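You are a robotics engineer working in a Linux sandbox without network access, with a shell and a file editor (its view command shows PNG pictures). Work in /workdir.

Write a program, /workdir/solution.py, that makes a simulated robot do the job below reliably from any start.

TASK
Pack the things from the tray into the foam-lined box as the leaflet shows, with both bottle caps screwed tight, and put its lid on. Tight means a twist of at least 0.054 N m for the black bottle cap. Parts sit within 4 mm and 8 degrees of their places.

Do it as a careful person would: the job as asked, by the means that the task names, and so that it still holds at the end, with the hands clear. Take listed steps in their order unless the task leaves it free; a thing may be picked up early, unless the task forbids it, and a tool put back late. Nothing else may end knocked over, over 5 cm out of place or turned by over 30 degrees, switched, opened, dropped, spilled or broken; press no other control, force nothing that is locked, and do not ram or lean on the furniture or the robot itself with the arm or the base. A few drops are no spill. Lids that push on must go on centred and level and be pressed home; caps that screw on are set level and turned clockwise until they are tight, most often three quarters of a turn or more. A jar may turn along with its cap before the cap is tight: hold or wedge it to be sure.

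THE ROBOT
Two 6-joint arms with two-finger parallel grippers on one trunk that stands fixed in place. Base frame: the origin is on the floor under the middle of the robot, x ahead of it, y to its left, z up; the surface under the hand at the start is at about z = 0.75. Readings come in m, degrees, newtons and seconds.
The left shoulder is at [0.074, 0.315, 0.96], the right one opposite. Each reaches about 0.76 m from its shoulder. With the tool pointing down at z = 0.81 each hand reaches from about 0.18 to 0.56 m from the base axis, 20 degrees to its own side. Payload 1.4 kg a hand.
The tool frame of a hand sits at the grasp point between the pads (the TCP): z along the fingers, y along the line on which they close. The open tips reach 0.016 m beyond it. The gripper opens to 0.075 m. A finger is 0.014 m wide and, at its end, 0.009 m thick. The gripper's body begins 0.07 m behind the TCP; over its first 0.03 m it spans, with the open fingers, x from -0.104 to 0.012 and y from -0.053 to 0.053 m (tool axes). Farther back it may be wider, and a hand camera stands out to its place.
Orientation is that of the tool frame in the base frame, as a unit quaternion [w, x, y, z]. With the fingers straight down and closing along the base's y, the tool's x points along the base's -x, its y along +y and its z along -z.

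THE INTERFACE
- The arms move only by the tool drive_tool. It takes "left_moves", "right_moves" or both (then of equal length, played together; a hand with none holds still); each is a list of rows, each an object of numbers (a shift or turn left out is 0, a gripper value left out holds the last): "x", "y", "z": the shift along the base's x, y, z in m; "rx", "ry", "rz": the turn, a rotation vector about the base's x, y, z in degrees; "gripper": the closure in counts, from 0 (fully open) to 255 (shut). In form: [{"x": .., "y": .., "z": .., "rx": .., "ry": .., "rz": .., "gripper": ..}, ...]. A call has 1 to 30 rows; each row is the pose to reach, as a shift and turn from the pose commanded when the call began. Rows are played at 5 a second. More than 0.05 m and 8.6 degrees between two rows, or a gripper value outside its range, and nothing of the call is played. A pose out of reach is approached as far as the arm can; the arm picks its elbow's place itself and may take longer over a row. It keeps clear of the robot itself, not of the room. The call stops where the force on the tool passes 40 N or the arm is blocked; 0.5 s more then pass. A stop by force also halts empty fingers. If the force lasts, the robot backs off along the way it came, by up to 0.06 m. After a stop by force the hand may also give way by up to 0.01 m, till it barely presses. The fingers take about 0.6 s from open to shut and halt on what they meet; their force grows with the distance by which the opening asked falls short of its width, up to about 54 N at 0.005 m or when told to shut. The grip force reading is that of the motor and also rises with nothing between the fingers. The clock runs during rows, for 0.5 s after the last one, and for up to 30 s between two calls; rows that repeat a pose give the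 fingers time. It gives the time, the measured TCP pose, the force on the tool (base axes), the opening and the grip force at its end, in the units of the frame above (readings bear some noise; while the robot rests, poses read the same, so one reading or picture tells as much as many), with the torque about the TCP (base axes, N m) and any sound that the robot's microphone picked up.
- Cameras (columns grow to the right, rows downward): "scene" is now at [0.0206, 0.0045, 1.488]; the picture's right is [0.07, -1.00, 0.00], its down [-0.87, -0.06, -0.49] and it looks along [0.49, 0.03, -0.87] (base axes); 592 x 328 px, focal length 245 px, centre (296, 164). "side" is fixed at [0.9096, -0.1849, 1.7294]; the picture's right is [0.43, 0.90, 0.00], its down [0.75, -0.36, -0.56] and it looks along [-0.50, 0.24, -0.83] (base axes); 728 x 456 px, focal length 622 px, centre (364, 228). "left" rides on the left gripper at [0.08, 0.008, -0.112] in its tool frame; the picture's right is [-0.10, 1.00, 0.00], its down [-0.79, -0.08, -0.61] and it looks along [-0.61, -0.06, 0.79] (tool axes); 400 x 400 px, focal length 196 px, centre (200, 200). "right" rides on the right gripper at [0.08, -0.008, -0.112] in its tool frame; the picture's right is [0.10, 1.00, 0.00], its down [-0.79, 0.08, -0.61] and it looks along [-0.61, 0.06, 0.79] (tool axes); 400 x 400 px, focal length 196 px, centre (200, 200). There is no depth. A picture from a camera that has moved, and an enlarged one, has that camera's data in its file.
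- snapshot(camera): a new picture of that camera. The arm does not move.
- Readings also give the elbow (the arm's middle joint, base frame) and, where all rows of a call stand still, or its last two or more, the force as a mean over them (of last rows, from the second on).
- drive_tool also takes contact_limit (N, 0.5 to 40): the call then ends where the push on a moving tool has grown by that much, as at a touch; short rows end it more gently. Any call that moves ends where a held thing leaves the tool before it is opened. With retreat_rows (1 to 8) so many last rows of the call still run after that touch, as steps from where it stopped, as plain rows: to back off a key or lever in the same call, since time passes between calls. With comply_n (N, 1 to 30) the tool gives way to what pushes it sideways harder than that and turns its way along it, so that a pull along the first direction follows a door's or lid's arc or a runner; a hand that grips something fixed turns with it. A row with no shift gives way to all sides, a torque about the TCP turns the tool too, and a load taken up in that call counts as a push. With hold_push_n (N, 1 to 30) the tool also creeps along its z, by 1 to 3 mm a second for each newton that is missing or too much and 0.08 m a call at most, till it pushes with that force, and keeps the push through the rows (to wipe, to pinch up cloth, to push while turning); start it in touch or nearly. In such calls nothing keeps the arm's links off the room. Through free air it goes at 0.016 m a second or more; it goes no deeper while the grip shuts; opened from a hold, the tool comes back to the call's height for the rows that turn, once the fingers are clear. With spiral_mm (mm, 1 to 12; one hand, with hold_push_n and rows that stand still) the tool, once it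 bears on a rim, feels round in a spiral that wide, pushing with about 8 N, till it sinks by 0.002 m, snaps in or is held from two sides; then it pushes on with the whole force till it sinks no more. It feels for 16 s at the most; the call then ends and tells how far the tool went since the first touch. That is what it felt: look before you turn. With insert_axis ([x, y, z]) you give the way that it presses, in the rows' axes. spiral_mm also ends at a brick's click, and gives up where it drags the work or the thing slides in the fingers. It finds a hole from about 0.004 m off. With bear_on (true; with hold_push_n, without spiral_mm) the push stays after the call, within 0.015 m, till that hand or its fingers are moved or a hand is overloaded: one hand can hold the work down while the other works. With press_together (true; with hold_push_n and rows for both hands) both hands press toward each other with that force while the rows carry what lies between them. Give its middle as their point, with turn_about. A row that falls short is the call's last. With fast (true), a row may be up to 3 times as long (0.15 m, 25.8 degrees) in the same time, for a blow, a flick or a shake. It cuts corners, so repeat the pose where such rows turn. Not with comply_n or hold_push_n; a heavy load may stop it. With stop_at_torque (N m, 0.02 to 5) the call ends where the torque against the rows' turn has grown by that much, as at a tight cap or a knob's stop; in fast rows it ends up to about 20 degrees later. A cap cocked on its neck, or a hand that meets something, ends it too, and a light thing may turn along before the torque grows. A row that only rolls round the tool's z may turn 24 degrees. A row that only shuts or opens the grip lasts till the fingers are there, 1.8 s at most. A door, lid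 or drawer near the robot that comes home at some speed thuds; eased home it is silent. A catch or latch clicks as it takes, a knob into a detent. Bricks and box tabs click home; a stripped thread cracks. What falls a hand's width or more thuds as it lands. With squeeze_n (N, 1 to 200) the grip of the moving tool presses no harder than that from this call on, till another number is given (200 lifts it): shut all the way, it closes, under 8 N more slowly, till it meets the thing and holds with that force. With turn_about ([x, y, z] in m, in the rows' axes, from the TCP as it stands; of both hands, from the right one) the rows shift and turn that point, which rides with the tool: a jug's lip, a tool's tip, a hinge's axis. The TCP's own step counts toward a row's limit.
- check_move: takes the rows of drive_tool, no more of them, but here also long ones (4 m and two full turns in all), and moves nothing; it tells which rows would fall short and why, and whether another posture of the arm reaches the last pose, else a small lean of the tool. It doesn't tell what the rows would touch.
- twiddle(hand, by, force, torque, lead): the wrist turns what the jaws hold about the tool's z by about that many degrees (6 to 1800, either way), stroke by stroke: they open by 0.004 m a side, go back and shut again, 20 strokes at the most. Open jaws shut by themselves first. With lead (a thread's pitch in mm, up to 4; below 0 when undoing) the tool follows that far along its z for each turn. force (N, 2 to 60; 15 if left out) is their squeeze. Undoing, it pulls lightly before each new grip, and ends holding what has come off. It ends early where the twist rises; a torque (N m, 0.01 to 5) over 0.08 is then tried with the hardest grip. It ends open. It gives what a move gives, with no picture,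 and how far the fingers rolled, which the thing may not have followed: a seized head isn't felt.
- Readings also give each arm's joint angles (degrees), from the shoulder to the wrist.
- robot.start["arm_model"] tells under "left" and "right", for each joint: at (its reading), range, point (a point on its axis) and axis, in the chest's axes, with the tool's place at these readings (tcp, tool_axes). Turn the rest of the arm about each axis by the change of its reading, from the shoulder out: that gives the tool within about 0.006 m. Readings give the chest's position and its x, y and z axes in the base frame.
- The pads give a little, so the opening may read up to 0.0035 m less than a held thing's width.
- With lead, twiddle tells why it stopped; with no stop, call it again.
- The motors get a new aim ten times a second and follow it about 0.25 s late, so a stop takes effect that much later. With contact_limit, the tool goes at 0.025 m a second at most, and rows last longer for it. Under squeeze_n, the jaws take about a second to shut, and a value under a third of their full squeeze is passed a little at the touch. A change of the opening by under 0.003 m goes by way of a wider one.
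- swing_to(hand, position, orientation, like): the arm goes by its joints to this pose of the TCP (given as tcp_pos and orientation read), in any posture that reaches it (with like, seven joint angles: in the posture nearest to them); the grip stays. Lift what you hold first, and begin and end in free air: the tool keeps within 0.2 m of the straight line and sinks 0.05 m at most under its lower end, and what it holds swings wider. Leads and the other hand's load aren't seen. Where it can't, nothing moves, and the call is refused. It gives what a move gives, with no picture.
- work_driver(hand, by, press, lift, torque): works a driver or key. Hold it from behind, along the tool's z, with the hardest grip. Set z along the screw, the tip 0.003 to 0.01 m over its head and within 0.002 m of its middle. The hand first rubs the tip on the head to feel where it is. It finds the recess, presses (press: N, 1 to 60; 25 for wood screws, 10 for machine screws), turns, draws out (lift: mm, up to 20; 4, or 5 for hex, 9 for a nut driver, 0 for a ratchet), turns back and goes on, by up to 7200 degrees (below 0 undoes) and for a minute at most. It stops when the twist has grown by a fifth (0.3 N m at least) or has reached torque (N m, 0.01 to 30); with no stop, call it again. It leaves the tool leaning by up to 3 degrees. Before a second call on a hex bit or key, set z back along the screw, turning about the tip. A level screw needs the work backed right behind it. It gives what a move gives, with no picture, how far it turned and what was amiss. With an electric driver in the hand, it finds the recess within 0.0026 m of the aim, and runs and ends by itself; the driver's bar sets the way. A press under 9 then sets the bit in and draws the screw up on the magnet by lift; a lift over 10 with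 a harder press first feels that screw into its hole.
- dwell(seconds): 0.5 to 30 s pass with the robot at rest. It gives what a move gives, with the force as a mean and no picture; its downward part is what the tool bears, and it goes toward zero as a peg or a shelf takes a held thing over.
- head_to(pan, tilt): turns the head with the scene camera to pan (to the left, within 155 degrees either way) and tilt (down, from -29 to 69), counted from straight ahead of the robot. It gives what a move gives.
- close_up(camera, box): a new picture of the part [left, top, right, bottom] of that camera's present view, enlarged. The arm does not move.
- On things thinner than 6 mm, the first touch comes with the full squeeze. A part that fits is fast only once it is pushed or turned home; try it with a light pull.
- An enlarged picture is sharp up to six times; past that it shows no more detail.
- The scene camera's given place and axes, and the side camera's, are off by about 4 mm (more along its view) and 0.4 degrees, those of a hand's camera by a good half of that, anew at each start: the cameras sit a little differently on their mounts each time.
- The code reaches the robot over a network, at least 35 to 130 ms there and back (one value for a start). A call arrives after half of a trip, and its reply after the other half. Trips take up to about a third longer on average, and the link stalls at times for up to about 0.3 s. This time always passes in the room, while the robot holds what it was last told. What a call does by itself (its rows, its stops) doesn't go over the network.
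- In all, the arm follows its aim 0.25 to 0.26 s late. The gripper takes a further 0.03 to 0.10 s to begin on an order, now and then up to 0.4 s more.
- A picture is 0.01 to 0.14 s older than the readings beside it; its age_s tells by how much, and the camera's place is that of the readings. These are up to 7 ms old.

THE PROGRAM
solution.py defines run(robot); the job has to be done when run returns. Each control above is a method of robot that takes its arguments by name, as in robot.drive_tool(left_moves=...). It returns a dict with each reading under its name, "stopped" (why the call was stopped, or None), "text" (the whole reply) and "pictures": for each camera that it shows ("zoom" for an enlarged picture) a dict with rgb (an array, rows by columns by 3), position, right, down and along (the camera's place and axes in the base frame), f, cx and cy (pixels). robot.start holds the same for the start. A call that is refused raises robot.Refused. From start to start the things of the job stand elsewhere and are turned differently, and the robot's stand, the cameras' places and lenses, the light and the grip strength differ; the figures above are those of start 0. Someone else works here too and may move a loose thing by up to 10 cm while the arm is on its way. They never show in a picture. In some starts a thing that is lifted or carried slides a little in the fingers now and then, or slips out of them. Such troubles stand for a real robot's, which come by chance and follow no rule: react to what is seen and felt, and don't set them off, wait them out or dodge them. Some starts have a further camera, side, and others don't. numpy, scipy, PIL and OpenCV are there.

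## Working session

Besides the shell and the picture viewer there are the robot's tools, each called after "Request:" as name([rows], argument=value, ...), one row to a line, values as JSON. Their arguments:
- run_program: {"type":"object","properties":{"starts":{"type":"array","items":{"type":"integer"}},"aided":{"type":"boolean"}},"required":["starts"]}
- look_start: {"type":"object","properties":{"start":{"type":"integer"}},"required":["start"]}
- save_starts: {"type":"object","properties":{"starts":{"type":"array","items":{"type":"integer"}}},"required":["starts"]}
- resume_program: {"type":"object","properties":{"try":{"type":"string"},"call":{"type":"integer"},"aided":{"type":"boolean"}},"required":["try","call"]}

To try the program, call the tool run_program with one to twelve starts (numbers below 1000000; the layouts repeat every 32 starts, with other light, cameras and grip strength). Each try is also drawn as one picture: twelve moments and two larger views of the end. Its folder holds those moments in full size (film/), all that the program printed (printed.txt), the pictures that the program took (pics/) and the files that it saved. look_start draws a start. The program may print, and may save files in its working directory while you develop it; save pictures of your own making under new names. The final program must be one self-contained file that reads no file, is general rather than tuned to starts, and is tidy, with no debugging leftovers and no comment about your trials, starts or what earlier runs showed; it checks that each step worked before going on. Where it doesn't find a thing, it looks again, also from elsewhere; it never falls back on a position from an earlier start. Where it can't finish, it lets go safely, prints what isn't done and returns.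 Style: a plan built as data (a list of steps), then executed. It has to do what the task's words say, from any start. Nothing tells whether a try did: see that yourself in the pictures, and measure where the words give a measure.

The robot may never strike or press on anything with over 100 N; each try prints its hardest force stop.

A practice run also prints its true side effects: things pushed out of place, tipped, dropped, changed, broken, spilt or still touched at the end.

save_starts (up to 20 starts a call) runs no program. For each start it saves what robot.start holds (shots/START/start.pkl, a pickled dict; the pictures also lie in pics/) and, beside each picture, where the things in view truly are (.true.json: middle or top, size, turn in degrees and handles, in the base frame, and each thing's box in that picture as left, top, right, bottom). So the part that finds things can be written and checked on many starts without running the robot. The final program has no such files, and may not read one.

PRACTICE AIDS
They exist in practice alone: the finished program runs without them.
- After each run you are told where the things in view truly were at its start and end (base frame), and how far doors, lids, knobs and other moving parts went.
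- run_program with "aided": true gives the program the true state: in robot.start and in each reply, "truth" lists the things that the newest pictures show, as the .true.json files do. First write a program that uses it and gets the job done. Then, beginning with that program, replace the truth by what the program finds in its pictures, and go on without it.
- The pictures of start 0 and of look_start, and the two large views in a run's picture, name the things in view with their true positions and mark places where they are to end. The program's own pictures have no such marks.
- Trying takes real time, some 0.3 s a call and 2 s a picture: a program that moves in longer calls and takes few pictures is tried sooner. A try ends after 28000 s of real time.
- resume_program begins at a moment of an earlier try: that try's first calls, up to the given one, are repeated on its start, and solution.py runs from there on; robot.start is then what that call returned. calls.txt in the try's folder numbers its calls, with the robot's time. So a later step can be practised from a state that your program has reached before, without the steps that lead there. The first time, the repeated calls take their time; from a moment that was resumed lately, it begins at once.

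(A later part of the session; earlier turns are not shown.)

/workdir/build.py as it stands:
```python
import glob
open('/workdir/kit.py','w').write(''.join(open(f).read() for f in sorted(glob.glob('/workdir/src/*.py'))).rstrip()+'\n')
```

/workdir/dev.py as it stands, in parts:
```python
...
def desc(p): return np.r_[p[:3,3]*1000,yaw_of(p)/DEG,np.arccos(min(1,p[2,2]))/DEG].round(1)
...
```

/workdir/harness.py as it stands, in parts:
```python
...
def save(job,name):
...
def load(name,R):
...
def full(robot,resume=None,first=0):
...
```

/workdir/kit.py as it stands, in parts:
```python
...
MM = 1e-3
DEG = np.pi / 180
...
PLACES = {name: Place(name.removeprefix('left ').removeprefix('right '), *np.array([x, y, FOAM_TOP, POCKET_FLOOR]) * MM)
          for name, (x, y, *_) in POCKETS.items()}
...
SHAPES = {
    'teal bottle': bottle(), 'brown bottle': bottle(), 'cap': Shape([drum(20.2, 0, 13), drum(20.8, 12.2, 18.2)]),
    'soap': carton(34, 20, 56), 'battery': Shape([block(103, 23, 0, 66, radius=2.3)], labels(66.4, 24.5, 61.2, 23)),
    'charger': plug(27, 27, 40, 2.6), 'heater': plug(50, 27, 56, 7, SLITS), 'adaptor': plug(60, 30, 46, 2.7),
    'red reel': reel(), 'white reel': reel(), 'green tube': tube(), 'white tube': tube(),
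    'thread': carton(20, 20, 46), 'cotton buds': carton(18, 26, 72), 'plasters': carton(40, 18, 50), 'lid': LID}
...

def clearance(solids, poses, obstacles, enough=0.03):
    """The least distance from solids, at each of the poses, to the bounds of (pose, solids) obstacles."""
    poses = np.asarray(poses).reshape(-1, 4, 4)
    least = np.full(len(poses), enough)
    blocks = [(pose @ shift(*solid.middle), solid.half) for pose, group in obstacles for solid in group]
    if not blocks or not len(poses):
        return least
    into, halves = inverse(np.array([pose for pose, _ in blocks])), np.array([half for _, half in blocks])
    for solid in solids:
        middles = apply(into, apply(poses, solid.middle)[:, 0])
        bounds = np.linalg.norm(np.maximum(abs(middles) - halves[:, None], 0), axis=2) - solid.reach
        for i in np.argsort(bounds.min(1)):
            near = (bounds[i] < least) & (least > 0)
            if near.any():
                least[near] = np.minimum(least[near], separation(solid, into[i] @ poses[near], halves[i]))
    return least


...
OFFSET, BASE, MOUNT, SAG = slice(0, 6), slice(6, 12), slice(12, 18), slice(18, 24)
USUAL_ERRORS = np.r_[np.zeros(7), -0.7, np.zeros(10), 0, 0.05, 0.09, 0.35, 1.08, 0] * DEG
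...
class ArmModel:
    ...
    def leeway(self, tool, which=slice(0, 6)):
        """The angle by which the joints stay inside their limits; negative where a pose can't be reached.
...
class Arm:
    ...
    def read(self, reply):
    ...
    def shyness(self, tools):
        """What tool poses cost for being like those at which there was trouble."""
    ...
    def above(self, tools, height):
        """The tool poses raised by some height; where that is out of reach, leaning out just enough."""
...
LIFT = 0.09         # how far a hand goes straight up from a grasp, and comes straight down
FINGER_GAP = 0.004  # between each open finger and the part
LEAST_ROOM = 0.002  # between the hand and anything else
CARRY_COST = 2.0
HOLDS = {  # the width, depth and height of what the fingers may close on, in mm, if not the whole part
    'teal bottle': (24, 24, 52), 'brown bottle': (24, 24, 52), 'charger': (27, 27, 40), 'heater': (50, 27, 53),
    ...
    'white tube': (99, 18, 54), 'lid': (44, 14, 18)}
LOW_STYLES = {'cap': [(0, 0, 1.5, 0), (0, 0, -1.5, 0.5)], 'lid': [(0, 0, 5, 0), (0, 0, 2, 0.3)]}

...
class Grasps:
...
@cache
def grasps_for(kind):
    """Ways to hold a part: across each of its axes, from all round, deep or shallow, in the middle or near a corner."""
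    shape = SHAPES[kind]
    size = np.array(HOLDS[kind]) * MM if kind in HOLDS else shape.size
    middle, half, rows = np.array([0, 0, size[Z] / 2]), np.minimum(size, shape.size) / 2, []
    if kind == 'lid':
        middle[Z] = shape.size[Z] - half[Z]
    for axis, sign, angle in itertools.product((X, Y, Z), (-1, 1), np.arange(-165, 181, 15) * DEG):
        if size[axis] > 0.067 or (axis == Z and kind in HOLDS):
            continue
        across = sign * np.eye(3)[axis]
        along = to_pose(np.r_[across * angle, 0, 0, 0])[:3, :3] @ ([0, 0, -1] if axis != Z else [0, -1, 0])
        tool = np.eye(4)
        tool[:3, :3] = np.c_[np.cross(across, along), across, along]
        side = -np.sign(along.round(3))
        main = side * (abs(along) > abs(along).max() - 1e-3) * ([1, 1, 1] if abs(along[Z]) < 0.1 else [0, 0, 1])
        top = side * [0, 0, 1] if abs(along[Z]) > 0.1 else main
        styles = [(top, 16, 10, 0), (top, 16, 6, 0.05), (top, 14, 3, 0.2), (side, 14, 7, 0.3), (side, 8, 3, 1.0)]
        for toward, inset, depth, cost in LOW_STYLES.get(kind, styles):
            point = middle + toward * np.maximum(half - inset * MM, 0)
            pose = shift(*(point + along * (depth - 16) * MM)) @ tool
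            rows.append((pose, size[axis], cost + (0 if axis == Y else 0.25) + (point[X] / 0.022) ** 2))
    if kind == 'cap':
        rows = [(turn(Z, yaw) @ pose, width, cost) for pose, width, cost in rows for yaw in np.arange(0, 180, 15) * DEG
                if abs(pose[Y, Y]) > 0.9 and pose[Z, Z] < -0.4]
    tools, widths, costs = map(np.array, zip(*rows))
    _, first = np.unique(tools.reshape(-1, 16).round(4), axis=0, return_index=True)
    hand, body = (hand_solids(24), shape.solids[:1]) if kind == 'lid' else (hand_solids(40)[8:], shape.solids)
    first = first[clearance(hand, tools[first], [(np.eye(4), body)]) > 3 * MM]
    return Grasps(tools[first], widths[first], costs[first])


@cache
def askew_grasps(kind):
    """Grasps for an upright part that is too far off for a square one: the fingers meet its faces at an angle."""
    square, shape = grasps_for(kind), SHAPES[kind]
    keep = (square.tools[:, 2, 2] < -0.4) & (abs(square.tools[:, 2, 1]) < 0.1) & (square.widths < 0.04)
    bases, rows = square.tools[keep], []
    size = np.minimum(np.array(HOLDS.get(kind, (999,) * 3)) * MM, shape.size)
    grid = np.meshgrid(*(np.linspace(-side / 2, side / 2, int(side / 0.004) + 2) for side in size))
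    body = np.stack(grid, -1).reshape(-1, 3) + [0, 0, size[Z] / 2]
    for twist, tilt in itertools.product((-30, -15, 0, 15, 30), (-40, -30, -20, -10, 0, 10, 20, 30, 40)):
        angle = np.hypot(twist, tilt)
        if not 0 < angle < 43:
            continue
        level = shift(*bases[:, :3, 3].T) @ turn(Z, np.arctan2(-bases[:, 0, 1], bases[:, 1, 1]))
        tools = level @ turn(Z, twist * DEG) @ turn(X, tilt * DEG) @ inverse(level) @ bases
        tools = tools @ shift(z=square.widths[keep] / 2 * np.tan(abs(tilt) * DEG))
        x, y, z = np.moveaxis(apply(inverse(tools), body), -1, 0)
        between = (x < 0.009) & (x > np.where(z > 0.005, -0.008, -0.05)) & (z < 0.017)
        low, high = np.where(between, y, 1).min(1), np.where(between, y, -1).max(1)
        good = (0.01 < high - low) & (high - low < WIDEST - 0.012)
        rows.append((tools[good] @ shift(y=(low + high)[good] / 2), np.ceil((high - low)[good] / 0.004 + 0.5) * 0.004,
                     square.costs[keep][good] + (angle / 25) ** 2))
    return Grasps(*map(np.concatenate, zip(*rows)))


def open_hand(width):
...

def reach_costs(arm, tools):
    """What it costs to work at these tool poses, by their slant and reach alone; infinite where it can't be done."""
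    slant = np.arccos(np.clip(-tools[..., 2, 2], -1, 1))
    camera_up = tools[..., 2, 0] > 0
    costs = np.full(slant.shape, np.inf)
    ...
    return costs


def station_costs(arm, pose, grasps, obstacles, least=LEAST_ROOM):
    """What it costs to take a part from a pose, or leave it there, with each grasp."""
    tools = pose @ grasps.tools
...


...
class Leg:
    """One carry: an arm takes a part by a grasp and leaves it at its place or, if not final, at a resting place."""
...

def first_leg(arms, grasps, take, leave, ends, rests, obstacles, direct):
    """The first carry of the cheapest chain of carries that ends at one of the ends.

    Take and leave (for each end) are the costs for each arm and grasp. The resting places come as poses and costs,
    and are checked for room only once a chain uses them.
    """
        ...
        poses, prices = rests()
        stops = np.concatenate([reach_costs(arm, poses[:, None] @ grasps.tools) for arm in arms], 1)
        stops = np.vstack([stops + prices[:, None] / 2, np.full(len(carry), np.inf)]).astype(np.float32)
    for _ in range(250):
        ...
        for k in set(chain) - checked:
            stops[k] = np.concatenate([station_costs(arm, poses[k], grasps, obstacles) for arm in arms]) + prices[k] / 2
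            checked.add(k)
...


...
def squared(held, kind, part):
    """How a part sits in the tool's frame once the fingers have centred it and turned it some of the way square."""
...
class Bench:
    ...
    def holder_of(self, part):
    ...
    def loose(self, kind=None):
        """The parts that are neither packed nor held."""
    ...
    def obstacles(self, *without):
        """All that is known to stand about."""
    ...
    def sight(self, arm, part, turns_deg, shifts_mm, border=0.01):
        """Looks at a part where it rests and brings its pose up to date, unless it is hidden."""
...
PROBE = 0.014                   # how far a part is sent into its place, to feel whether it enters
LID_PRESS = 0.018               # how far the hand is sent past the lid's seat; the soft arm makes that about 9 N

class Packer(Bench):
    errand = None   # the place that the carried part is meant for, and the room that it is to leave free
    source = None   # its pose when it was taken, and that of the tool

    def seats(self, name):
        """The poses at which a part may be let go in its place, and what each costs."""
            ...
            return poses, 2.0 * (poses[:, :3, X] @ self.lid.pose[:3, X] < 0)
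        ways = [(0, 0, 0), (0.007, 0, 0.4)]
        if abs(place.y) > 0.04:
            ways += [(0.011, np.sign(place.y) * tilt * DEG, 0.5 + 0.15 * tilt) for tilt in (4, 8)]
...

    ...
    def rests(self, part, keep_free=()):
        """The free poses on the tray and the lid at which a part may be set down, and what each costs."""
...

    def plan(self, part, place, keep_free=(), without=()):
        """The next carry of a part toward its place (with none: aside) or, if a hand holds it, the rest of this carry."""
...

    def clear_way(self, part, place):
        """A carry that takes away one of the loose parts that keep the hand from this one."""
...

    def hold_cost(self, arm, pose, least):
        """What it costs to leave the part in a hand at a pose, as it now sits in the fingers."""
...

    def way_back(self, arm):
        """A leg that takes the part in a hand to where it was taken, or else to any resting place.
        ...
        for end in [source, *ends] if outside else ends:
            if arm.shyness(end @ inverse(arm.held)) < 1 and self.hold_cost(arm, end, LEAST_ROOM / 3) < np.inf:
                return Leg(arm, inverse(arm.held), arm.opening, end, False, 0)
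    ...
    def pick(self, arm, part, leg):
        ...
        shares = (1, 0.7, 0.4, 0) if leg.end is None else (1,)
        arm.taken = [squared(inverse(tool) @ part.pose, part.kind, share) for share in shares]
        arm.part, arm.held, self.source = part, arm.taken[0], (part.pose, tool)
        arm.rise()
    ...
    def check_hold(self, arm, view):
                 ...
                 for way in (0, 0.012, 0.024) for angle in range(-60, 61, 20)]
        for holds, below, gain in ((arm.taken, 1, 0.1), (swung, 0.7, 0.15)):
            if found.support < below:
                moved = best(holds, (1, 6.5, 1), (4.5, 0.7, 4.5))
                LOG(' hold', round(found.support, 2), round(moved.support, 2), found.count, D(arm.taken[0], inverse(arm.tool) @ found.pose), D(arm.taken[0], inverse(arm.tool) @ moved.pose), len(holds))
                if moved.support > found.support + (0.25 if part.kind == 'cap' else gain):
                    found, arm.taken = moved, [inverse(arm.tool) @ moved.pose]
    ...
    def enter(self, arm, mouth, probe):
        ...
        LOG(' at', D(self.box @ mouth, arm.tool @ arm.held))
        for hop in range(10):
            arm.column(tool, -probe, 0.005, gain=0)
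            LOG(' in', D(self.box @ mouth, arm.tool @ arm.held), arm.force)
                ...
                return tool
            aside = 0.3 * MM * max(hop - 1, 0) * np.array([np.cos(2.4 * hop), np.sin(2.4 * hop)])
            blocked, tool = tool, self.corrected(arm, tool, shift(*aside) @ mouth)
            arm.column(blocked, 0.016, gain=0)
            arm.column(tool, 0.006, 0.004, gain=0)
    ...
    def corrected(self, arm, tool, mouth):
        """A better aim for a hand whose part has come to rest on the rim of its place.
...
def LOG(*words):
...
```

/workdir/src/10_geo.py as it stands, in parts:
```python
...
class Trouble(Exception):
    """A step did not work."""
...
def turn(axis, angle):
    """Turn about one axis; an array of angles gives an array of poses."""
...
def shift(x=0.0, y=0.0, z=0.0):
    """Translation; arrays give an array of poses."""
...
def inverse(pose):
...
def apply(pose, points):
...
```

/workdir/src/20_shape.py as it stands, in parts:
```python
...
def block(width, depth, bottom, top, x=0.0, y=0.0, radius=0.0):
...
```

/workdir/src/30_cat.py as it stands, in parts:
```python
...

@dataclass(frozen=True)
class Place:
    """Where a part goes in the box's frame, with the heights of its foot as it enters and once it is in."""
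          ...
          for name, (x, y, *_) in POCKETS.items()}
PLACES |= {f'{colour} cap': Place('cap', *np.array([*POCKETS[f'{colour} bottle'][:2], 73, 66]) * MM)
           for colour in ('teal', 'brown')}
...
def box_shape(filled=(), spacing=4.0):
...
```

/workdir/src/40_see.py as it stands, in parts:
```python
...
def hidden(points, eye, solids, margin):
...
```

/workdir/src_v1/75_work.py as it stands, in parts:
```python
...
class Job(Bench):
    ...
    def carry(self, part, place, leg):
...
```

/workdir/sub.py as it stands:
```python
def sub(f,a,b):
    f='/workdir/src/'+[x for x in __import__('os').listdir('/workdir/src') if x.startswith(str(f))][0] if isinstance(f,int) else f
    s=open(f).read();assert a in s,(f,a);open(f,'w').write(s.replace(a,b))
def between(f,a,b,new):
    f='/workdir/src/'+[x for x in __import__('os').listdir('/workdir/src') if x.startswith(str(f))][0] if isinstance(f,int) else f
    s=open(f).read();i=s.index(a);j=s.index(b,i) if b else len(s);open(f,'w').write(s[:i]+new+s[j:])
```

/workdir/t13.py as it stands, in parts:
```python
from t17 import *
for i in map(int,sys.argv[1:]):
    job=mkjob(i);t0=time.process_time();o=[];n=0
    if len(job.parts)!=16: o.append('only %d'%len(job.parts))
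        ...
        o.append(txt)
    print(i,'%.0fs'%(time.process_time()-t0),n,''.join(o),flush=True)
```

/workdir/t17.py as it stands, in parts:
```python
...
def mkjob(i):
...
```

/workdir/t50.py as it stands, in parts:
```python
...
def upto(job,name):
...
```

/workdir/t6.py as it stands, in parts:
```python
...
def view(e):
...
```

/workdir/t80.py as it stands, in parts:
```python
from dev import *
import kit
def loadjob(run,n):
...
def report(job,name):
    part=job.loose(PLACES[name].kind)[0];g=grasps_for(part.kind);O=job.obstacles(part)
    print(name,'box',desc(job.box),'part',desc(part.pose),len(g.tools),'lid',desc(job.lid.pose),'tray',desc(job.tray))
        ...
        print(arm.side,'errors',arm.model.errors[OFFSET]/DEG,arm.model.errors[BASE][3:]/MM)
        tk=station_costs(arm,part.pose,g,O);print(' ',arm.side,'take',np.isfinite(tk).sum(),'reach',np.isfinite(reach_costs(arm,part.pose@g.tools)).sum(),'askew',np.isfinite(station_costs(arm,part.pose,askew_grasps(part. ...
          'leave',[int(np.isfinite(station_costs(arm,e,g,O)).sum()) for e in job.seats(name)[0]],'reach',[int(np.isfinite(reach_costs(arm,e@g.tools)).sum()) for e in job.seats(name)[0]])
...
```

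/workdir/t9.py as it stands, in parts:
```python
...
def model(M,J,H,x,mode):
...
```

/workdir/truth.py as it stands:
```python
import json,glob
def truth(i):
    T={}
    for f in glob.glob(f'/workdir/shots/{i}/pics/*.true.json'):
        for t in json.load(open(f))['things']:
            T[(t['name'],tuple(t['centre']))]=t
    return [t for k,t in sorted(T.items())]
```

```bash
cd /workdir; cp -r src src_v4; cat > e10.py <<'E'
from sub import *
# finer grasps and less room, for parts that have no way otherwise
sub(60,"LEAST_ROOM = 0.002  # between the hand and anything else\n","LEAST_ROOM = 0.002  # between the hand and anything else\nTIGHT_ROOM = -0.001  # the same where there is no other way; the hand's model is a little larger than the hand\n")
sub(60,'''def grasps_for(kind):
    """Ways to hold a part: across each of its axes, from all round, deep or shallow, in the middle or near a corner."""''','''def grasps_for(kind, fine):
    """Ways to hold a part: across each of its axes, from all round, deep or shallow, in the middle or near a corner."""''')
sub(60,"np.arange(-165, 181, 15) * DEG):\n        if size","np.arange(180, -180, -5 if fine else -15) * DEG):\n        if size")
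sub(60,"(side, 8, 3, 1.0)]\n","(side, 8, 3, 1.0)]\n        styles += [(top, 8, 3, 0.8), (side, 10, 4, 0.7)] if fine else []\n")
sub(60,"def askew_grasps(kind):","def askew_grasps(kind, fine):")
sub(60,"square, shape = grasps_for(kind), SHAPES[kind]","square, shape = grasps_for(kind, fine), SHAPES[kind]")
between(60,"def station_costs","@dataclass\nclass Leg",'''def station_costs(arm, pose, grasps, obstacles, least):
    """What it costs to take a part from a pose, or leave it there, with each grasp that has the least room."""
    tools = pose @ grasps.tools
    costs = reach_costs(arm, tools)
    for width in np.unique(grasps.widths):
        index = np.flatnonzero(np.isfinite(costs) & (grasps.widths == width))
        room = np.full(len(index), 0.009)
        for height in (0, 0.012, 0.028, 0.05, LIFT):
            left = room > least
            if left.any():
                raised = arm.above(tools[index[left]], height)
                free = np.minimum(room[left], clearance(open_hand(width), raised, obstacles, 0.009, min(least, 0)))
                room[left] = np.where(arm.model.leeway(raised) > 1 * DEG, free, least)
        costs[index] += np.where(room > least, 2.5 * (1 - room / 0.009) ** 2 + np.maximum(LEAST_ROOM - room, 0) / MM, np.inf)
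    return costs + arm.shyness(tools)


''')
sub(45,"def clearance(solids, poses, obstacles, enough=0.03):","def clearance(solids, poses, obstacles, enough=0.03, too_little=0):")
sub(45,"(least > 0)","(least > too_little)")
sub(60,"def first_leg(arms, grasps, take, leave, ends, rests, obstacles, direct):","def first_leg(arms, grasps, take, leave, ends, rests, costs_at, direct):")
sub(60,'''and are checked for room only once a chain uses them.''','''and are checked for room, by costs_at, only once a chain uses them.''')
sub(60,'''        stops = np.concatenate([reach_costs(arm, poses[:, None] @ grasps.tools) for arm in arms], 1)
''','''        stops = np.block([[reach_costs(arm, some[:, None] @ grasps.tools) for arm in arms] for some in np.array_split(poses, 20)])
''')
sub(60,"stops[k] = np.concatenate([station_costs(arm, poses[k], grasps, obstacles) for arm in arms]) + prices[k] / 2","stops[k] = costs_at(poses[k]) + prices[k] / 2")
between(75,"    def plan(self","    def clear_way",'''    def least_room(self, part):
        return TIGHT_ROOM if part.kind in self.awkward else LEAST_ROOM

    def plan(self, part, place, keep_free=(), without=()):
        """The next carry of a part toward its place (with none: aside) or, if a hand holds it, the rest of this carry."""
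        arms, holder, fine = list(self.arms.values()), self.holder_of(part), part.kind in self.awkward
        grasps, room = grasps_for(part.kind, fine), (self.obstacles(part, *without), self.least_room(part))
        if holder:
            grasps = Grasps(np.concatenate([grasps.tools, [inverse(holder.held)]]), np.r_[grasps.widths, holder.opening],
                            np.r_[grasps.costs, 3])

        def costs_at(pose):
            return np.concatenate([station_costs(arm, pose, grasps, *room) for arm in arms])

        if holder:
            take = np.full((len(arms), len(grasps.costs)), np.inf)
            take[arms.index(holder), -1] = -3
        else:
            take = costs_at(part.pose)
        if place is None:
            ends, leave = [None], np.zeros((1, take.size))
        else:
            ends, prices = self.seats(place)
            leave = np.array([costs_at(end) + price + self.view_costs(part, end, grasps) for end, price in zip(ends, prices)])
        leg = first_leg(arms, grasps, take.ravel(), leave, ends, lambda: self.rests(part, keep_free), costs_at, bool(place))
        cost = leg.cost if leg else np.inf
        if not holder and part is not self.lid and part.pose[Z, Z] > 0.95 and take.min() > 0.7:
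            askew = askew_grasps(part.kind, fine)
            for arm in arms:
                costs = station_costs(arm, part.pose, askew, *room) + askew.costs + 2.5 * CARRY_COST + leave.min()
                if costs.min() < cost:
                    cost, best = costs.min(), costs.argmin()
                    leg = Leg(arm, askew.tools[best], askew.widths[best], None, False, cost)
        return leg

    def view_costs(self, part, end, grasps):
        """What it costs, for each arm and grasp, that the camera would see a place at a flat angle or behind a wall."""
        mouth = inverse(self.box) @ shift(z=0.02) @ end
        eyes = np.concatenate([(mouth @ grasps.tools @ arm.model.mount)[:, :3, 3] for arm in self.arms.values()])
        blind = hidden(eyes, mouth[:3, 3], box_shape().solids[:4], 0)
        return 0.8 * blind + (1 if part.kind == 'cap' else 0.3) * flatness(eyes - mouth[:3, 3]) ** 2

    def choose(self, places):
        """The next carry for one of the places: its part, its errand and its leg."""
        for place in places:
            options = [(part, (place, ()), self.plan(part, place)) for part in self.loose(PLACES[place].kind)]
            options = [option for option in options if option[2]]
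            if options:
                return min(options, key=lambda option: option[2].cost)
        for place in places:
            for part in self.loose(PLACES[place].kind):
                option = self.clear_way(part, place)
                if option:
                    return option
        kinds = {PLACES[place].kind for place in places}
        if kinds <= self.awkward:
            raise Trouble(f'no way was found to pack the {places[0]}')
        self.awkward |= kinds
        LOG('awkward', kinds)
        return self.choose(places)

''')
sub(60,"def reach_costs(arm, tools):",'''def flatness(sights):
    """By how much an error in height shows as an error sideways, along these lines up to a camera."""
    return np.hypot(sights[..., X], sights[..., Y]) / np.maximum(sights[..., Z], 0.025)


def reach_costs(arm, tools):''')
sub(75,'''    errand = None   # the place that the carried part is meant for, and the room that it is to leave free
    source = None   # its pose when it was taken, and that of the tool
''','''    errand = None   # the place that the carried part is meant for, and the room that it is to leave free
    source = None   # its pose when it was taken, and that of the tool
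    awkward = frozenset()   # the kinds of part that need a finer choice of grasps, and less room
''')
between(75,"    def hold_cost","    def way_back",'''    def can_leave(self, arm, pose):
        """Whether a hand can leave its part at a pose, as the part now sits in the fingers."""
        hold = Grasps(inverse(arm.held)[None], np.array([arm.opening]), np.zeros(1))
        return station_costs(arm, pose, hold, self.obstacles(), self.least_room(arm.part) - 1.4 * MM)[0] < np.inf

    def still_fits(self, arm, leg):
        return leg.end is not None and (leg.cost == np.inf or self.can_leave(arm, leg.end))

''')
sub(75,"self.hold_cost(arm, end, LEAST_ROOM / 3) < np.inf","self.can_leave(arm, end)")
# the hold
sub(75,"arm.taken = [squared(inverse(tool) @ part.pose, part.kind, share) for share in shares]","arm.taken = [squared(inverse(arm.tool) @ part.pose, part.kind, share) for share in shares]")
sub(75,"arm.part, arm.held, self.source = part, arm.taken[0], (part.pose, tool)","arm.part, arm.held, self.source = part, arm.taken[0], (part.pose, arm.tool)")
sub(75,"        for holds, below, gain in ((arm.taken, 1, 0.1), (swung, 0.7, 0.15)):\n","        searches = [(arm.taken, 1, 0.25)] if part.kind == 'cap' else [(arm.taken, 1, 0.1), (swung, 0.7, 0.15)]\n        for holds, below, gain in searches:\n")
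sub(75,"found.support + (0.25 if part.kind == 'cap' else gain):","found.support + gain:")
sub(30,"[:2], 73, 66]","[:2], 72, 66]")
# the hops
sub(75,"        for hop in range(10):\n","        sight = (inverse(self.box @ mouth) @ view.pose)[:3, 3] @ mouth[:3, :3].T\n        for hop in range(HOPS):\n")
sub(75,"            aside = 0.3 * MM * max(hop - 1, 0) * np.array([np.cos(2.4 * hop), np.sin(2.4 * hop)])\n            blocked, tool = tool, self.corrected(arm, tool, shift(*aside) @ mouth)\n",
"            along, across = 0.55 * MM * np.sqrt(hop) * np.array([np.cos(2.4 * hop), np.sin(2.4 * hop)])\n            aside = apply(turn(Z, np.arctan2(sight[Y], sight[X])), (along * np.clip(1.5 * flatness(sight), 1, 3), across, 0))[0]\n            blocked, tool = tool, self.corrected(arm, tool, shift(*aside) @ mouth)\n")
sub(75,"LID_PRESS =","HOPS = 13                       # how often a part that meets the rim is tried again, ever farther to the side\nLID_PRESS =")
E
python e10.py; python build.py; sed -i 's/grasps_for(part.kind)/grasps_for(part.kind,FINE)/g; s/askew_grasps(part.kind)/askew_grasps(part.kind,FINE)/g; s/,g,O)/,g,O,LEAST)/g; s/FINE),O)/FINE),O,LEAST)/g; s/^import kit$/import kit\nFINE=True;LEAST=-.001/' t80.py
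cat > t87.py <<'E'
from t80 import *
from t17 import mkjob
from t50 import upto
kit.LOG=print
def show(job,places):
    t0=time.process_time();part,err,leg=job.choose(places);t=part.pose@leg.grasp
    print(part.kind,err[0],leg.arm.side,'final' if leg.final else 'askew' if leg.end is None else 'rest','cost %.1f slant %.0f'%(leg.cost,np.arccos(-t[2,2])/DEG),leg.grasp[:3,3]*1000,leg.grasp[:3,1],None if leg.end is None else desc(leg.end),'%.0fs'%(time.process_time()-t0))
job=loadjob('034_start116',8);show(job,['white reel'])
job=loadjob('034_start125',10);show(job,['thread'])
job=mkjob(5);upto(job,'heater');show(job,['heater'])
job=mkjob(6);upto(job,'left battery');q=[p for p in job.loose('battery') if p.pose[2,2]>.9][0];q.place='left battery';q.pose=job.seats('left battery')[0][0];show(job,['right battery'])
E
/usr/bin/time -v python t87.py 2>&1 | egrep -v "^\s+(Page|Swap|File|Sock|Sign|Vol|Invol|Major|Minor|Average|Exit|Percent|System|Command)"
```

```text
bash: line 183: /usr/bin/time: No such file or directory
```

```bash
cd /workdir; echo "import resource;print(resource.getrusage(0).ru_maxrss/1000,'MB')" >> t87.py; python t87.py
```

```text
awkward {'white reel'}
white reel white reel left askew cost 10.7 slant 64 [15.463  5.495 43.191] [-0.    -0.766  0.643] None 23s
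awkward {'thread'}
thread thread left final cost 4.7 slant 5 [-0.872  0.    39.962] [0. 1. 0.] [477.2  32.  760.4 -85.2   0.1] 9s
awkward {'heater'}
heater heater left rest cost 11.3 slant 65 [28.782  0.    50.494] [ 0. -1.  0.] [426.8  63.1 754.  164.1   0. ] 18s
awkward {'battery'}
battery right battery left rest cost 25.4 slant 10 [ 1.736  9.848 33.   ] [0. 0. 1.] [301.1 245.1 765.5  88.1  90. ] 37s
227.416 MB
```

```bash
cd /workdir; python - <<'E'
from dev import *
E=[]
for f in sorted(glob.glob('runs/03[14]*/job1.pkl')):
    j=pickle.load(open(f,'rb'));E.append([a.model.errors for a in j.arms.values()])
E=np.array(E);np.save('errs.npy',E);print(E.shape)
for k in (0,1): print((E[:,k,:6]/DEG).std(0),(E[:,k,9:12]/MM).mean(0),(E[:,k,9:12]/MM).std(0))
E
python - <<'E'
s=open('/workdir/t13.py').read()
s=s.replace("for i in map(int,sys.argv[1:]):\n    job=mkjob(i);","ER=np.load('errs.npy')\nfor i in map(int,sys.argv[1:]):\n    job=mkjob(i%32)\n    if i>=32:\n        for a,e in zip(job.arms.values(),ER[np.random.default_rng(i).integers(len(ER))]): a.model.errors=e\n    ")
s=s.replace("''.join(o),flush","''.join(o),set(job.awkward) or '',flush")
open('/workdir/t13.py','w').write(s)
E
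(python t13.py $(seq 32 2 63) > o1.txt 2>&1 &) ; timeout 570 python t13.py $(seq 33 2 63) > o2.txt 2>&1; cat o1.txt o2.txt
```

```text
(18, 2, 24)
[0.319 0.173 0.253 1.515 1.364 1.564] [-3.536  1.014  0.365] [6.908 6.234 1.654]
[0.347 0.244 0.232 2.306 1.342 2.251] [ 0.082  1.091 -1.028] [11.44   6.699  1.733]
32 33s 17  tebo:L0. brbo:L15. soap:L31~/ batt:L15/ batt:L15~/ char:L0. adap:L15. heat:L30. rere:L30. whre:L30. grtu:L0. whtu:L15. thre:L30 thre:R0. plas:L15. cobu:L0. lid:R0. 
34 54s 28  tebo:R30. brbo:L30/ soap:L0 soap:R30. batt:L36~ batt:L30/ batt:L33~ batt:R30/ char:L15 char:R30. adap:L30 adap:L15. heat:L61~ heat:R30. rere:L15 rere:R15. whre:L30 whre:L15 whre:R15. grtu:L10~ grtu:R30. whtu:L15. thre:L15 thre:R15 thre:R0. plas:L15. cobu:L45. lid:R0. 
36 29s 20  tebo:L15. brbo:L15 brbo:L15. soap:L30/ batt:L25~/ batt:L61~ batt:L45/ char:L30. adap:L15. heat:L30 heat:L15. rere:R15. whre:L45. grtu:L30. whtu:L15. thre:L0 thre:R15. plas:L15. cobu:L30. lid:R0. 
38 96s 22  tebo:L15. brbo:L15. soap:L30/ batt:L10~/ batt:L10 batt:R30 batt:R25 batt:R75/ char:L15. adap:L0. heat:L15. rere:L30. whre:L46~ whre:R30. grtu:L15. whtu:L15. thre:L0 thre:R30 thre:R0. plas:L15. cobu:L15. lid:R0. {'battery'}
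40 34s 19  tebo:L0. brbo:L15. soap:L30. batt:L30/ batt:L15/ char:L0. adap:L0. heat:L30 heat:L15. rere:L30. whre:L48~ whre:L15. grtu:L0. whtu:L15. thre:L45 thre:R0. plas:L15. cobu:L15. lid:R15. 
42 37s 20  tebo:L30/ brbo:L15. soap:L30/ batt:L30/ batt:L45/ char:L15 char:R0. adap:L0. heat:L15. rere:L0 rere:R0. whre:L46~ whre:R15. grtu:L30. whtu:R0. thre:L0 thre:R0. plas:L15. cobu:R15. lid:R0. 
44 24s 17  tebo:L0. brbo:R15. soap:L30. batt:L0/ batt:L30/ char:L15. adap:L0. heat:L30. rere:L30. whre:L30. grtu:L15. whtu:R15. thre:L0 thre:R0. plas:L15. cobu:L15. lid:R0. 
46 28s 18  tebo:L0. brbo:L15. soap:L30. batt:L0/ batt:L25~ batt:L15/ char:L0. adap:L15. heat:L15. rere:L30. whre:L30. grtu:L0. whtu:L15. thre:L15 thre:R0. plas:L15. cobu:L15. lid:R0. 
48 32s 19  tebo:L15. brbo:L15. soap:L30. batt:L20~/ batt:L25~/ char:L0. adap:L45 adap:L0. heat:L15. rere:L15. whre:L60~ whre:L15. grtu:L15. whtu:L10~. thre:L60 thre:R0. plas:L15. cobu:L15. lid:R15. 
50 23s 18  tebo:L0. brbo:L15. soap:L30. batt:L30/ batt:L10~ batt:L30/ char:L15. adap:L0. heat:L15. rere:L30. whre:L45. grtu:L15. whtu:L15. thre:L0 thre:R15. plas:L15. cobu:L30. lid:R0. 
52 48s 22  tebo:L0. brbo:L15. soap:L30. batt:L48~ batt:L15/ batt:L30~ batt:L45/ char:L15. adap:L45 adap:L0. heat:L62~ heat:L15. rere:L30. whre:L64~ whre:L25. grtu:L15. whtu:L15. thre:L45 thre:R0. plas:L15. cobu:L30. lid:R15. {'white reel'}
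54 21s 17  tebo:L0. brbo:L15. soap:L0/ batt:L0/ batt:L15/ char:L0. adap:L0. heat:L15. rere:L30. whre:L15. grtu:L0. whtu:L15. thre:L45 thre:R0. plas:L15. cobu:L0. lid:R0. 
56 24s 20  tebo:L15. brbo:L15. soap:L30. batt:L25~/ cobu:L45* batt:L40~ batt:L30/ char:L15. adap:L30 adap:L0. heat:L0. rere:L30. whre:L30. grtu:L0. whtu:L0. thre:L30 thre:R0. plas:L15. cobu:L15. lid:R30. 
58 19s 17  tebo:L15. brbo:L15. soap:L30. batt:L0/ batt:L30/ char:L15. adap:L0. heat:L30. rere:L30. whre:L30. grtu:L15. whtu:R15. thre:L0 thre:R0. plas:L15. cobu:L30. lid:R0. 
60 29s 22  tebo:L0. brbo:L0. soap:L30. batt:L31~ batt:L0/ batt:L31~ batt:L15/ char:L0. adap:L45 adap:L0. heat:L48~ heat:L15. rere:L15. whre:L30. grtu:L0. whtu:L15. thre:L30 thre:R0. plas:L0 plas:L15. cobu:L0. lid:R15. 
33 24s 18  tebo:L0. brbo:L15. soap:L30. batt:L15/ batt:L30/ char:L15. adap:L15. heat:L0. rere:L30. whre:L45 whre:R15. grtu:L15. whtu:L15. thre:L15 thre:R0. plas:L15. cobu:L15. lid:R0. 
35 61s 26  brbo:R30. heat:L30* tebo:L25~ tebo:R0. soap:L18~ soap:R30. batt:L31~/ batt:L61~ batt:R30/ char:L30 char:R0. adap:L15. heat:L30. rere:L15 rere:R15. whre:L30 whre:R15. grtu:L61~ grtu:R0. whtu:L15. thre:L15 thre:R0. plas:L15. cobu:L0 cobu:R0. lid:R0. 
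37 73s 26  tebo:L15 tebo:R0. brbo:L0 brbo:R15. soap:L30 soap:R30. batt:L48~ batt:R30/ batt:L62~ batt:R30/ char:R30. adap:L30 adap:R30. !!['heater'] rere:L0 rere:R15. whre:R36~ whre:R15. grtu:L30 grtu:R0. whtu:L30. thre:L30 thre:R0. plas:R30. cobu:L0 cobu:R15. lid:R0. {'heater'}
39 36s 20  tebo:L0. brbo:L15. soap:L30/ batt:L30/ batt:L18~ batt:L30/ char:L15. adap:L15. heat:L60~ heat:L15. rere:L30. whre:L30. grtu:L15. whtu:L15. thre:L45 thre:R0. plas:L30 plas:L15. cobu:L45. lid:R0. 
41 44s 19  tebo:L0. brbo:L15. soap:L30. batt:L0/ batt:L30/ char:R0. adap:L0. heat:L46~ heat:L15. rere:L30. whre:L15 whre:L30. grtu:L15. whtu:R15. thre:L15 thre:R0. plas:L15. cobu:L30. lid:R0. 
43 51s 26  tebo:R30. brbo:R30/ soap:L0 soap:R0. batt:L18~ batt:R30/ batt:L36~/ char:L30 char:R0. adap:L15 adap:R30. heat:L61~ heat:R30. rere:L0 rere:R15. whre:L30 whre:R30. grtu:L0 grtu:R0. whtu:R30. thre:L0 thre:R0. plas:R15. cobu:L15 cobu:R0. lid:R0. 
45 33s 20  tebo:L0. brbo:L15. soap:L30. batt:L10~/ batt:L48~ batt:L30/ char:L15. adap:L0. heat:L15. rere:L30. whre:L45 whre:R30. grtu:L15. whtu:L15. thre:L0 thre:R0. plas:L30 plas:L15. cobu:L30. lid:R0. 
47 31s 19  tebo:L15. brbo:L30. soap:L30. batt:L0/ batt:L61~ batt:R0/ char:L15. adap:L0. heat:L15. rere:L30. whre:L30. grtu:L15. whtu:L10~ whtu:L15. thre:L15 thre:R15. plas:L15. cobu:L15. lid:R0. 
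49 21s 18  tebo:L0. brbo:L15. soap:L15. batt:L0/ batt:L30/ char:L15. adap:L15. heat:L30. rere:L30. whre:L30. grtu:L15. whtu:L15. thre:L0 thre:R15 thre:R0. plas:L15. cobu:R0. lid:R0. 
51 27s 20  tebo:L15. brbo:L30. soap:L30. batt:L30/ batt:L41~ batt:R30/ char:L30. adap:L30 adap:L0. heat:L15. rere:L45. whre:L60~ whre:R30. grtu:L30. whtu:L30. thre:L45 thre:R0. plas:L15. cobu:L30. lid:R0. 
53 19s 18  tebo:L0. brbo:L15 brbo:L15. soap:L30. batt:L0/ batt:L15/ char:L15. adap:L0. heat:L15. rere:L30. whre:L15. grtu:L0. whtu:L15. thre:L30 thre:R0. plas:L15. cobu:L0. lid:R0. 
55 26s 19  tebo:L0. brbo:L15. soap:L30. batt:L15/ batt:L18~ batt:L30/ char:L15. adap:L0. heat:L15. rere:L30. whre:L45. grtu:L30 grtu:L15. whtu:L15. thre:L15 thre:R15. plas:L15. cobu:L15. lid:R0. 
57 25s 19  tebo:L0. brbo:L15. soap:R30. batt:L30/ batt:L20~ batt:R30/ char:L15. adap:L0. heat:L15. rere:L30. whre:L30 whre:L30. grtu:L15. whtu:L0. thre:L0 thre:R15. plas:L15. cobu:L30. lid:R0. 
59 25s 18  tebo:L30/ brbo:L15. soap:L30/ batt:L15/ batt:L46~/ char:L30. adap:L30. heat:L15. rere:L45. whre:L30 whre:R30. grtu:L30. whtu:L15. thre:L15 thre:R0. plas:L15. cobu:L45. lid:R0. 
61 36s 21  tebo:L30. brbo:L30/ soap:L15. batt:L25~ batt:L30/ batt:L61~ batt:L0/ char:L46~ char:L15. adap:L45. heat:L30. rere:L30 rere:L0. whre:L45 whre:L15. grtu:L30. whtu:L45/ plas:L15 plas:R30. cobu:L15. !!['thread'] lid:R0. {'thread'}
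63 22s 17  tebo:L15. brbo:L0~ brbo:L15. soap:L30. batt:L15/ batt:L45/ char:L15. adap:L0. heat:L15. rere:L45. whre:L30. grtu:L15. whtu:L15. thre:R0. plas:L15. cobu:L30. lid:R0. 
```

```bash
cd /workdir; cat > e11.py <<'E'
from sub import *
between(60,"        styles = [(top, 16, 10, 0)","    if kind == 'cap':\n        rows",'''        styles = [(top, 16, 10, 0, 0), (top, 16, 6, 0, 0.05), (top, 14, 3, 0, 0.2), (side, 14, 7, 0, 0.3), (side, 8, 3, 0, 1)]
        if fine:
            styles += [(top, 8, 3, 0, 0.8), (side, 10, 4, 0, 0.7), (top, 14, 5, 4, 0.6), (top, 14, 5, -4, 0.6)]
        for toward, inset, depth, aside, cost in LOW_STYLES.get(kind, styles):
            point = middle + toward * np.maximum(half - inset * MM, 0)
            pose = shift(*point) @ tool @ shift(aside * MM, 0, (depth - 16) * MM)
            rows.append((pose, size[axis], cost + (0 if axis == Y else 0.25) + (point[X] / 0.022) ** 2))
''')
sub(60,"LOW_STYLES = {'cap': [(0, 0, 1.5, 0), (0, 0, -1.5, 0.5)], 'lid': [(0, 0, 5, 0), (0, 0, 2, 0.3)]}","LOW_STYLES = {'cap': [(0, 0, 1.5, 0, 0), (0, 0, -1.5, 0, 0.5)], 'lid': [(0, 0, 5, 0, 0), (0, 0, 2, 0, 0.3)]}")
sub(60,"keep = (square.tools[:, 2, 2] < -0.4)","keep = (square.tools[:, 2, 2] < -0.3)")
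sub(75,"        ways = [(0, 0, 0), (0.007, 0, 0.4)]\n","        ways = [(0, 0, 0), (0.007, 0, 0.4)] + [(0.012, 0, 1)] * (place.kind in self.awkward)\n")
E
python e11.py; python build.py; cat > t88.py <<'E'
from t80 import *
from t17 import mkjob
from t50 import upto
ER=np.load('errs.npy')
def seterr(job,k):
    for a,e in zip(job.arms.values(),ER[k]): a.model.errors=e.copy();a.model.errors[BASE]=USUAL_ERRORS[BASE]+0.4*(e[BASE]-USUAL_ERRORS[BASE])
if __name__=='__main__':
  job=mkjob(5);upto(job,'heater');part=job.loose('heater')[0];arm=job.arms['left']
  j2=mkjob(29);upto(j2,'thread');j2.awkward={'thread'};p2=j2.loose('thread')[0];g2=grasps_for('thread',True)
  for k in range(0,18):
    seterr(job,k);o=[]
    for g in (grasps_for('heater',True),askew_grasps('heater',True)):
        c=station_costs(arm,part.pose,g,job.obstacles(part),TIGHT_ROOM)+g.costs;b=c.argmin();t=part.pose@g.tools[b]
        o.append('%3d %.1f slant %.0f tilt %.0f lee %.1f'%(np.isfinite(c).sum(),c[b],np.arccos(-t[2,2])/DEG,np.arcsin(t[2,1])/DEG,arm.model.leeway(t)/DEG))
    seterr(j2,k)
    for a in j2.arms.values():
        c=np.array([station_costs(a,e,g2,j2.obstacles(p2),TIGHT_ROOM)+g2.costs+p for e,p in zip(*j2.seats('thread'))]);e,b=np.unravel_index(c.argmin(),c.shape);t=j2.seats('thread')[0][e]@g2.tools[b]
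        o.append('%s %3d %.1f seat %d slant %.0f'%(a.side[0],np.isfinite(c).sum(),c.min(),e,np.arccos(-t[2,2])/DEG))
    print(k,*o,sep=' | ')
E
python t88.py
```

```text
0 |   2 5.2 slant 65 tilt 0 lee 3.8 |   1 9.0 slant 67 tilt 40 lee 1.8 | l 162 1.8 seat 0 slant 10 | r  62 3.6 seat 2 slant 15
1 |   2 5.3 slant 65 tilt 0 lee 3.6 |   1 9.0 slant 67 tilt 40 lee 1.8 | l 172 1.8 seat 0 slant 10 | r  94 3.2 seat 2 slant 15
2 |   1 5.7 slant 65 tilt 0 lee 1.6 |   0 inf slant 30 tilt -30 lee -57.3 | l 136 1.9 seat 0 slant 10 | r   8 7.5 seat 2 slant 40
3 |   2 5.0 slant 65 tilt 0 lee 5.2 |   5 5.6 slant 64 tilt 30 lee 2.6 | l 196 1.7 seat 0 slant 10 | r  18 5.4 seat 4 slant 20
4 |   1 5.7 slant 65 tilt 0 lee 1.7 |   0 inf slant 30 tilt -30 lee -57.3 | l 140 1.9 seat 0 slant 10 | r 160 2.8 seat 0 slant 10
5 |   2 5.3 slant 65 tilt 0 lee 3.5 |   0 inf slant 30 tilt -30 lee -57.3 | l 164 1.8 seat 0 slant 10 | r  42 3.8 seat 2 slant 20
6 |   0 inf slant 180 tilt 0 lee -57.3 |   0 inf slant 30 tilt -30 lee -57.3 | l 134 1.9 seat 0 slant 10 | r  12 7.5 seat 2 slant 40
7 |   2 5.3 slant 65 tilt 0 lee 3.3 |   1 9.0 slant 67 tilt 40 lee 1.6 | l 180 1.8 seat 0 slant 10 | r  94 3.2 seat 2 slant 15
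8 |   2 5.2 slant 65 tilt 0 lee 4.3 |   2 6.0 slant 65 tilt 0 lee 1.9 | l 194 1.7 seat 0 slant 10 | r   8 7.5 seat 2 slant 40
9 |   1 5.7 slant 65 tilt 0 lee 1.5 |   0 inf slant 30 tilt -30 lee -57.3 | l 140 1.9 seat 0 slant 10 | r 116 3.1 seat 2 slant 15
10 |   2 5.2 slant 65 tilt 0 lee 4.2 |   2 6.1 slant 65 tilt 0 lee 1.5 | l 180 1.8 seat 0 slant 10 | r 122 3.1 seat 2 slant 15
11 |   2 5.2 slant 65 tilt 0 lee 4.3 |   2 6.1 slant 65 tilt 0 lee 1.7 | l 182 1.8 seat 0 slant 10 | r  42 3.8 seat 2 slant 20
12 |   1 5.4 slant 65 tilt 0 lee 2.8 |   0 inf slant 30 tilt -30 lee -57.3 | l 180 1.8 seat 0 slant 10 | r 116 3.1 seat 2 slant 15
13 |   1 5.7 slant 65 tilt 0 lee 1.9 |   0 inf slant 30 tilt -30 lee -57.3 | l 154 1.8 seat 0 slant 10 | r  80 3.3 seat 2 slant 15
14 |   0 inf slant 180 tilt 0 lee -57.3 |   0 inf slant 30 tilt -30 lee -57.3 | l 128 2.0 seat 0 slant 10 | r   8 7.5 seat 2 slant 40
15 |   2 5.2 slant 65 tilt 0 lee 4.2 |   2 6.1 slant 65 tilt 0 lee 1.6 | l 188 1.8 seat 0 slant 10 | r   8 7.5 seat 2 slant 40
16 |   0 inf slant 180 tilt 0 lee -57.3 |   0 inf slant 30 tilt -30 lee -57.3 | l 128 2.0 seat 0 slant 10 | r   8 7.5 seat 2 slant 40
17 |   1 5.7 slant 65 tilt 0 lee 1.9 |   0 inf slant 30 tilt -30 lee -57.3 | l 168 1.8 seat 0 slant 10 | r   8 7.5 seat 2 slant 40
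```

```bash
cd /workdir; cat > t89.py <<'E'
from t88 import *
job=mkjob(6);upto(job,'left battery');q=[p for p in job.loose('battery') if p.pose[2,2]>.9][0];q.place='left battery';q.pose=job.seats('left battery')[0][0]
def ang(t): return 'slant %.0f%s tilt %.0f'%(np.arccos(-t[2,2])/DEG,'up' if t[2,0]>0 else '',np.arcsin(t[2,1])/DEG)
for _ in range(7):
    t0=time.process_time();part,err,leg=job.choose(['right battery'])
    print(part.kind,leg.arm.side,leg.final,'cost %.1f'%leg.cost,ang(part.pose@leg.grasp),leg.grasp[:3,3]*1000,leg.grasp[:3,1],'->',ang(leg.end@leg.grasp),desc(leg.end),leg.end[2,:3],'%.0fs'%(time.process_time()-t0))
    part.pose=leg.end
    if leg.final: break
E
python t89.py
```

```text
battery left False cost 25.4 slant 10 tilt 0 [ 1.736  9.848 33.   ] [0. 0. 1.] -> slant 10 tilt 0 [301.1 245.1 765.5  88.1  90. ] [0. 1. 0.] 35s
battery right False cost 19.1 slant 25 tilt -0 [-46.571  12.376  33.   ] [ 0.  0. -1.] -> slant 25 tilt -0 [ 385.1 -453.4  789.5   25.    90. ] [0. 1. 0.] 22s
battery right False cost 10.1 slant 25up tilt 0 [-5.494 11.782 33.   ] [0. 0. 1.] -> slant 65 tilt 0 [ 420.4 -335.5  829.5  145.    90. ] [-1.  0.  0.] 18s
battery right True cost 5.1 slant 75 tilt 0 [-2.588  0.    59.659] [ 0. -1.  0.] -> slant 17up tilt -8 [ 399.6 -123.5  771.  -104.     8. ] [0.    0.139 0.99 ] 7s
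```

```bash
cd /workdir; cat > t90.py <<'E'
from t88 import *
job=mkjob(6);upto(job,'left battery');q=[p for p in job.loose('battery') if p.pose[2,2]>.9][0];q.place='left battery';q.pose=job.seats('left battery')[0][0]
def ang(t): return 'slant %.0f%s tilt %.0f'%(np.arccos(-t[2,2])/DEG,'up' if t[2,0]>0 else '',np.arcsin(t[2,1])/DEG)
part=job.loose('battery')[0];g=grasps_for('battery',True);arm=job.arms['left'];O=job.obstacles(part)
c=station_costs(arm,part.pose,g,O,TIGHT_ROOM)
for k in np.flatnonzero(np.isfinite(c)): print('%.1f %.1f'%(c[k],g.costs[k]),ang(part.pose@g.tools[k]),g.tools[k][:3,3]*1000)
print([(p.kind,desc(p.pose)[:2]) for p in job.loose()])
T=part.pose@g.tools;names=['table','robot','leaflet','box','tray']+[p.kind for p in job.parts if p is not part]
for k in np.flatnonzero(np.isfinite(reach_costs(arm,T))&((T[:,2,0]>.2)|(T[:,2,2]>-.72))&(g.costs<2)):
    R=np.array([clearance(open_hand(g.widths[k]),T[k],[o],.02,-1)[0] for o in O]);print(ang(T[k]),g.tools[k][:3,3]*1000,[(names[m],round(float(R[m])*1000,1)) for m in np.argsort(R)[:3]])
E
python t90.py | cut -c1-330 | head -90
```

```text
2.8 0.8 slant 40 tilt 0 [ 4.006 10.998 33.   ]
5.7 0.3 slant 40 tilt 0 [ 6.428  7.66  33.   ]
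3.3 0.5 slant 40 tilt 0 [ 8.356  9.959 33.   ]
3.0 1.1 slant 40 tilt 0 [ 8.356 13.459 33.   ]
2.7 0.8 slant 35 tilt 0 [ 3.033 11.305 33.   ]
4.4 0.3 slant 35 tilt 0 [ 5.736  8.192 33.   ]
3.2 0.5 slant 35 tilt 0 [ 7.456 10.649 33.   ]
2.9 1.1 slant 35 tilt 0 [ 7.456 14.149 33.   ]
2.6 0.8 slant 30 tilt 0 [ 2.036 11.526 33.   ]
3.1 0.3 slant 30 tilt 0 [ 5.    8.66 33.  ]
3.1 0.5 slant 30 tilt 0 [ 6.5   11.258 33.   ]
2.9 1.1 slant 30 tilt 0 [ 6.5   14.758 33.   ]
4.7 0.8 slant 30 tilt 0 [ 8.964  7.526 33.   ]
2.5 0.8 slant 25 tilt 0 [ 1.024 11.66  33.   ]
3.0 0.3 slant 25 tilt 0 [ 4.226  9.063 33.   ]
3.0 0.5 slant 25 tilt 0 [ 5.494 11.782 33.   ]
2.8 1.1 slant 25 tilt 0 [ 5.494 15.282 33.   ]
3.4 0.8 slant 25 tilt 0 [ 8.274  8.279 33.   ]
2.5 0.8 slant 20 tilt 0 [ 0.003 11.705 33.   ]
6.0 0.2 slant 20 tilt 0 [ 2.052  5.638 33.   ]
2.9 0.3 slant 20 tilt 0 [ 3.42   9.397 33.   ]
2.9 0.5 slant 20 tilt 0 [ 4.446 12.216 33.   ]
2.8 1.1 slant 20 tilt 0 [ 4.446 15.716 33.   ]
3.3 0.8 slant 20 tilt 0 [ 7.521  8.969 33.   ]
2.4 0.8 slant 15 tilt 0 [-1.017 11.66  33.   ]
5.4 0.2 slant 15 tilt 0 [ 1.553  5.796 33.   ]
2.8 0.3 slant 15 tilt 0 [ 2.588  9.659 33.   ]
2.8 0.5 slant 15 tilt 0 [ 3.365 12.557 33.   ]
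2.7 1.1 slant 15 tilt 0 [ 3.365 16.057 33.   ]
3.3 0.8 slant 15 tilt 0 [ 6.711  9.59  33.   ]
2.4 0.8 slant 10 tilt 0 [-2.029 11.527 33.   ]
4.6 0.2 slant 10 tilt 0 [ 1.042  5.909 33.   ]
2.8 0.3 slant 10 tilt 0 [ 1.736  9.848 33.   ]
2.8 0.5 slant 10 tilt 0 [ 2.257 12.803 33.   ]
2.7 1.1 slant 10 tilt 0 [ 2.257 16.303 33.   ]
3.2 0.8 slant 10 tilt 0 [ 5.849 10.138 33.   ]
5.5 5.2 slant 10 tilt 0 [45.757 16.303 33.   ]
4.2 0.2 slant 5 tilt 0 [ 0.523  5.977 33.   ]
3.4 0.3 slant 5 tilt 0 [ 0.872  9.962 33.   ]
3.4 0.5 slant 5 tilt 0 [ 1.133 12.951 33.   ]
3.4 1.1 slant 5 tilt 0 [ 1.133 16.451 33.   ]
3.5 0.8 slant 5 tilt 0 [ 4.943 10.61  33.   ]
4.5 5.2 slant 5 tilt 0 [44.633 16.451 33.   ]
[('lid', array([ 369.3, -404.7])), ('thread', array([446., 207.])), ('adaptor', array([509., 410.])), ('battery', array([512.2, 478. ])), ('green tube', array([575., 343.])), ('charger', array([448., 246.])), ('cotton buds', array([376., 408.])), ('red reel', array([327., 437.])), ('white reel', array([698., 255.])), ('heater', 
```

```bash
cd /workdir; python t90.py | cut -c1-530 | tail -n +45 | head -60
```

```text
(no output)
```

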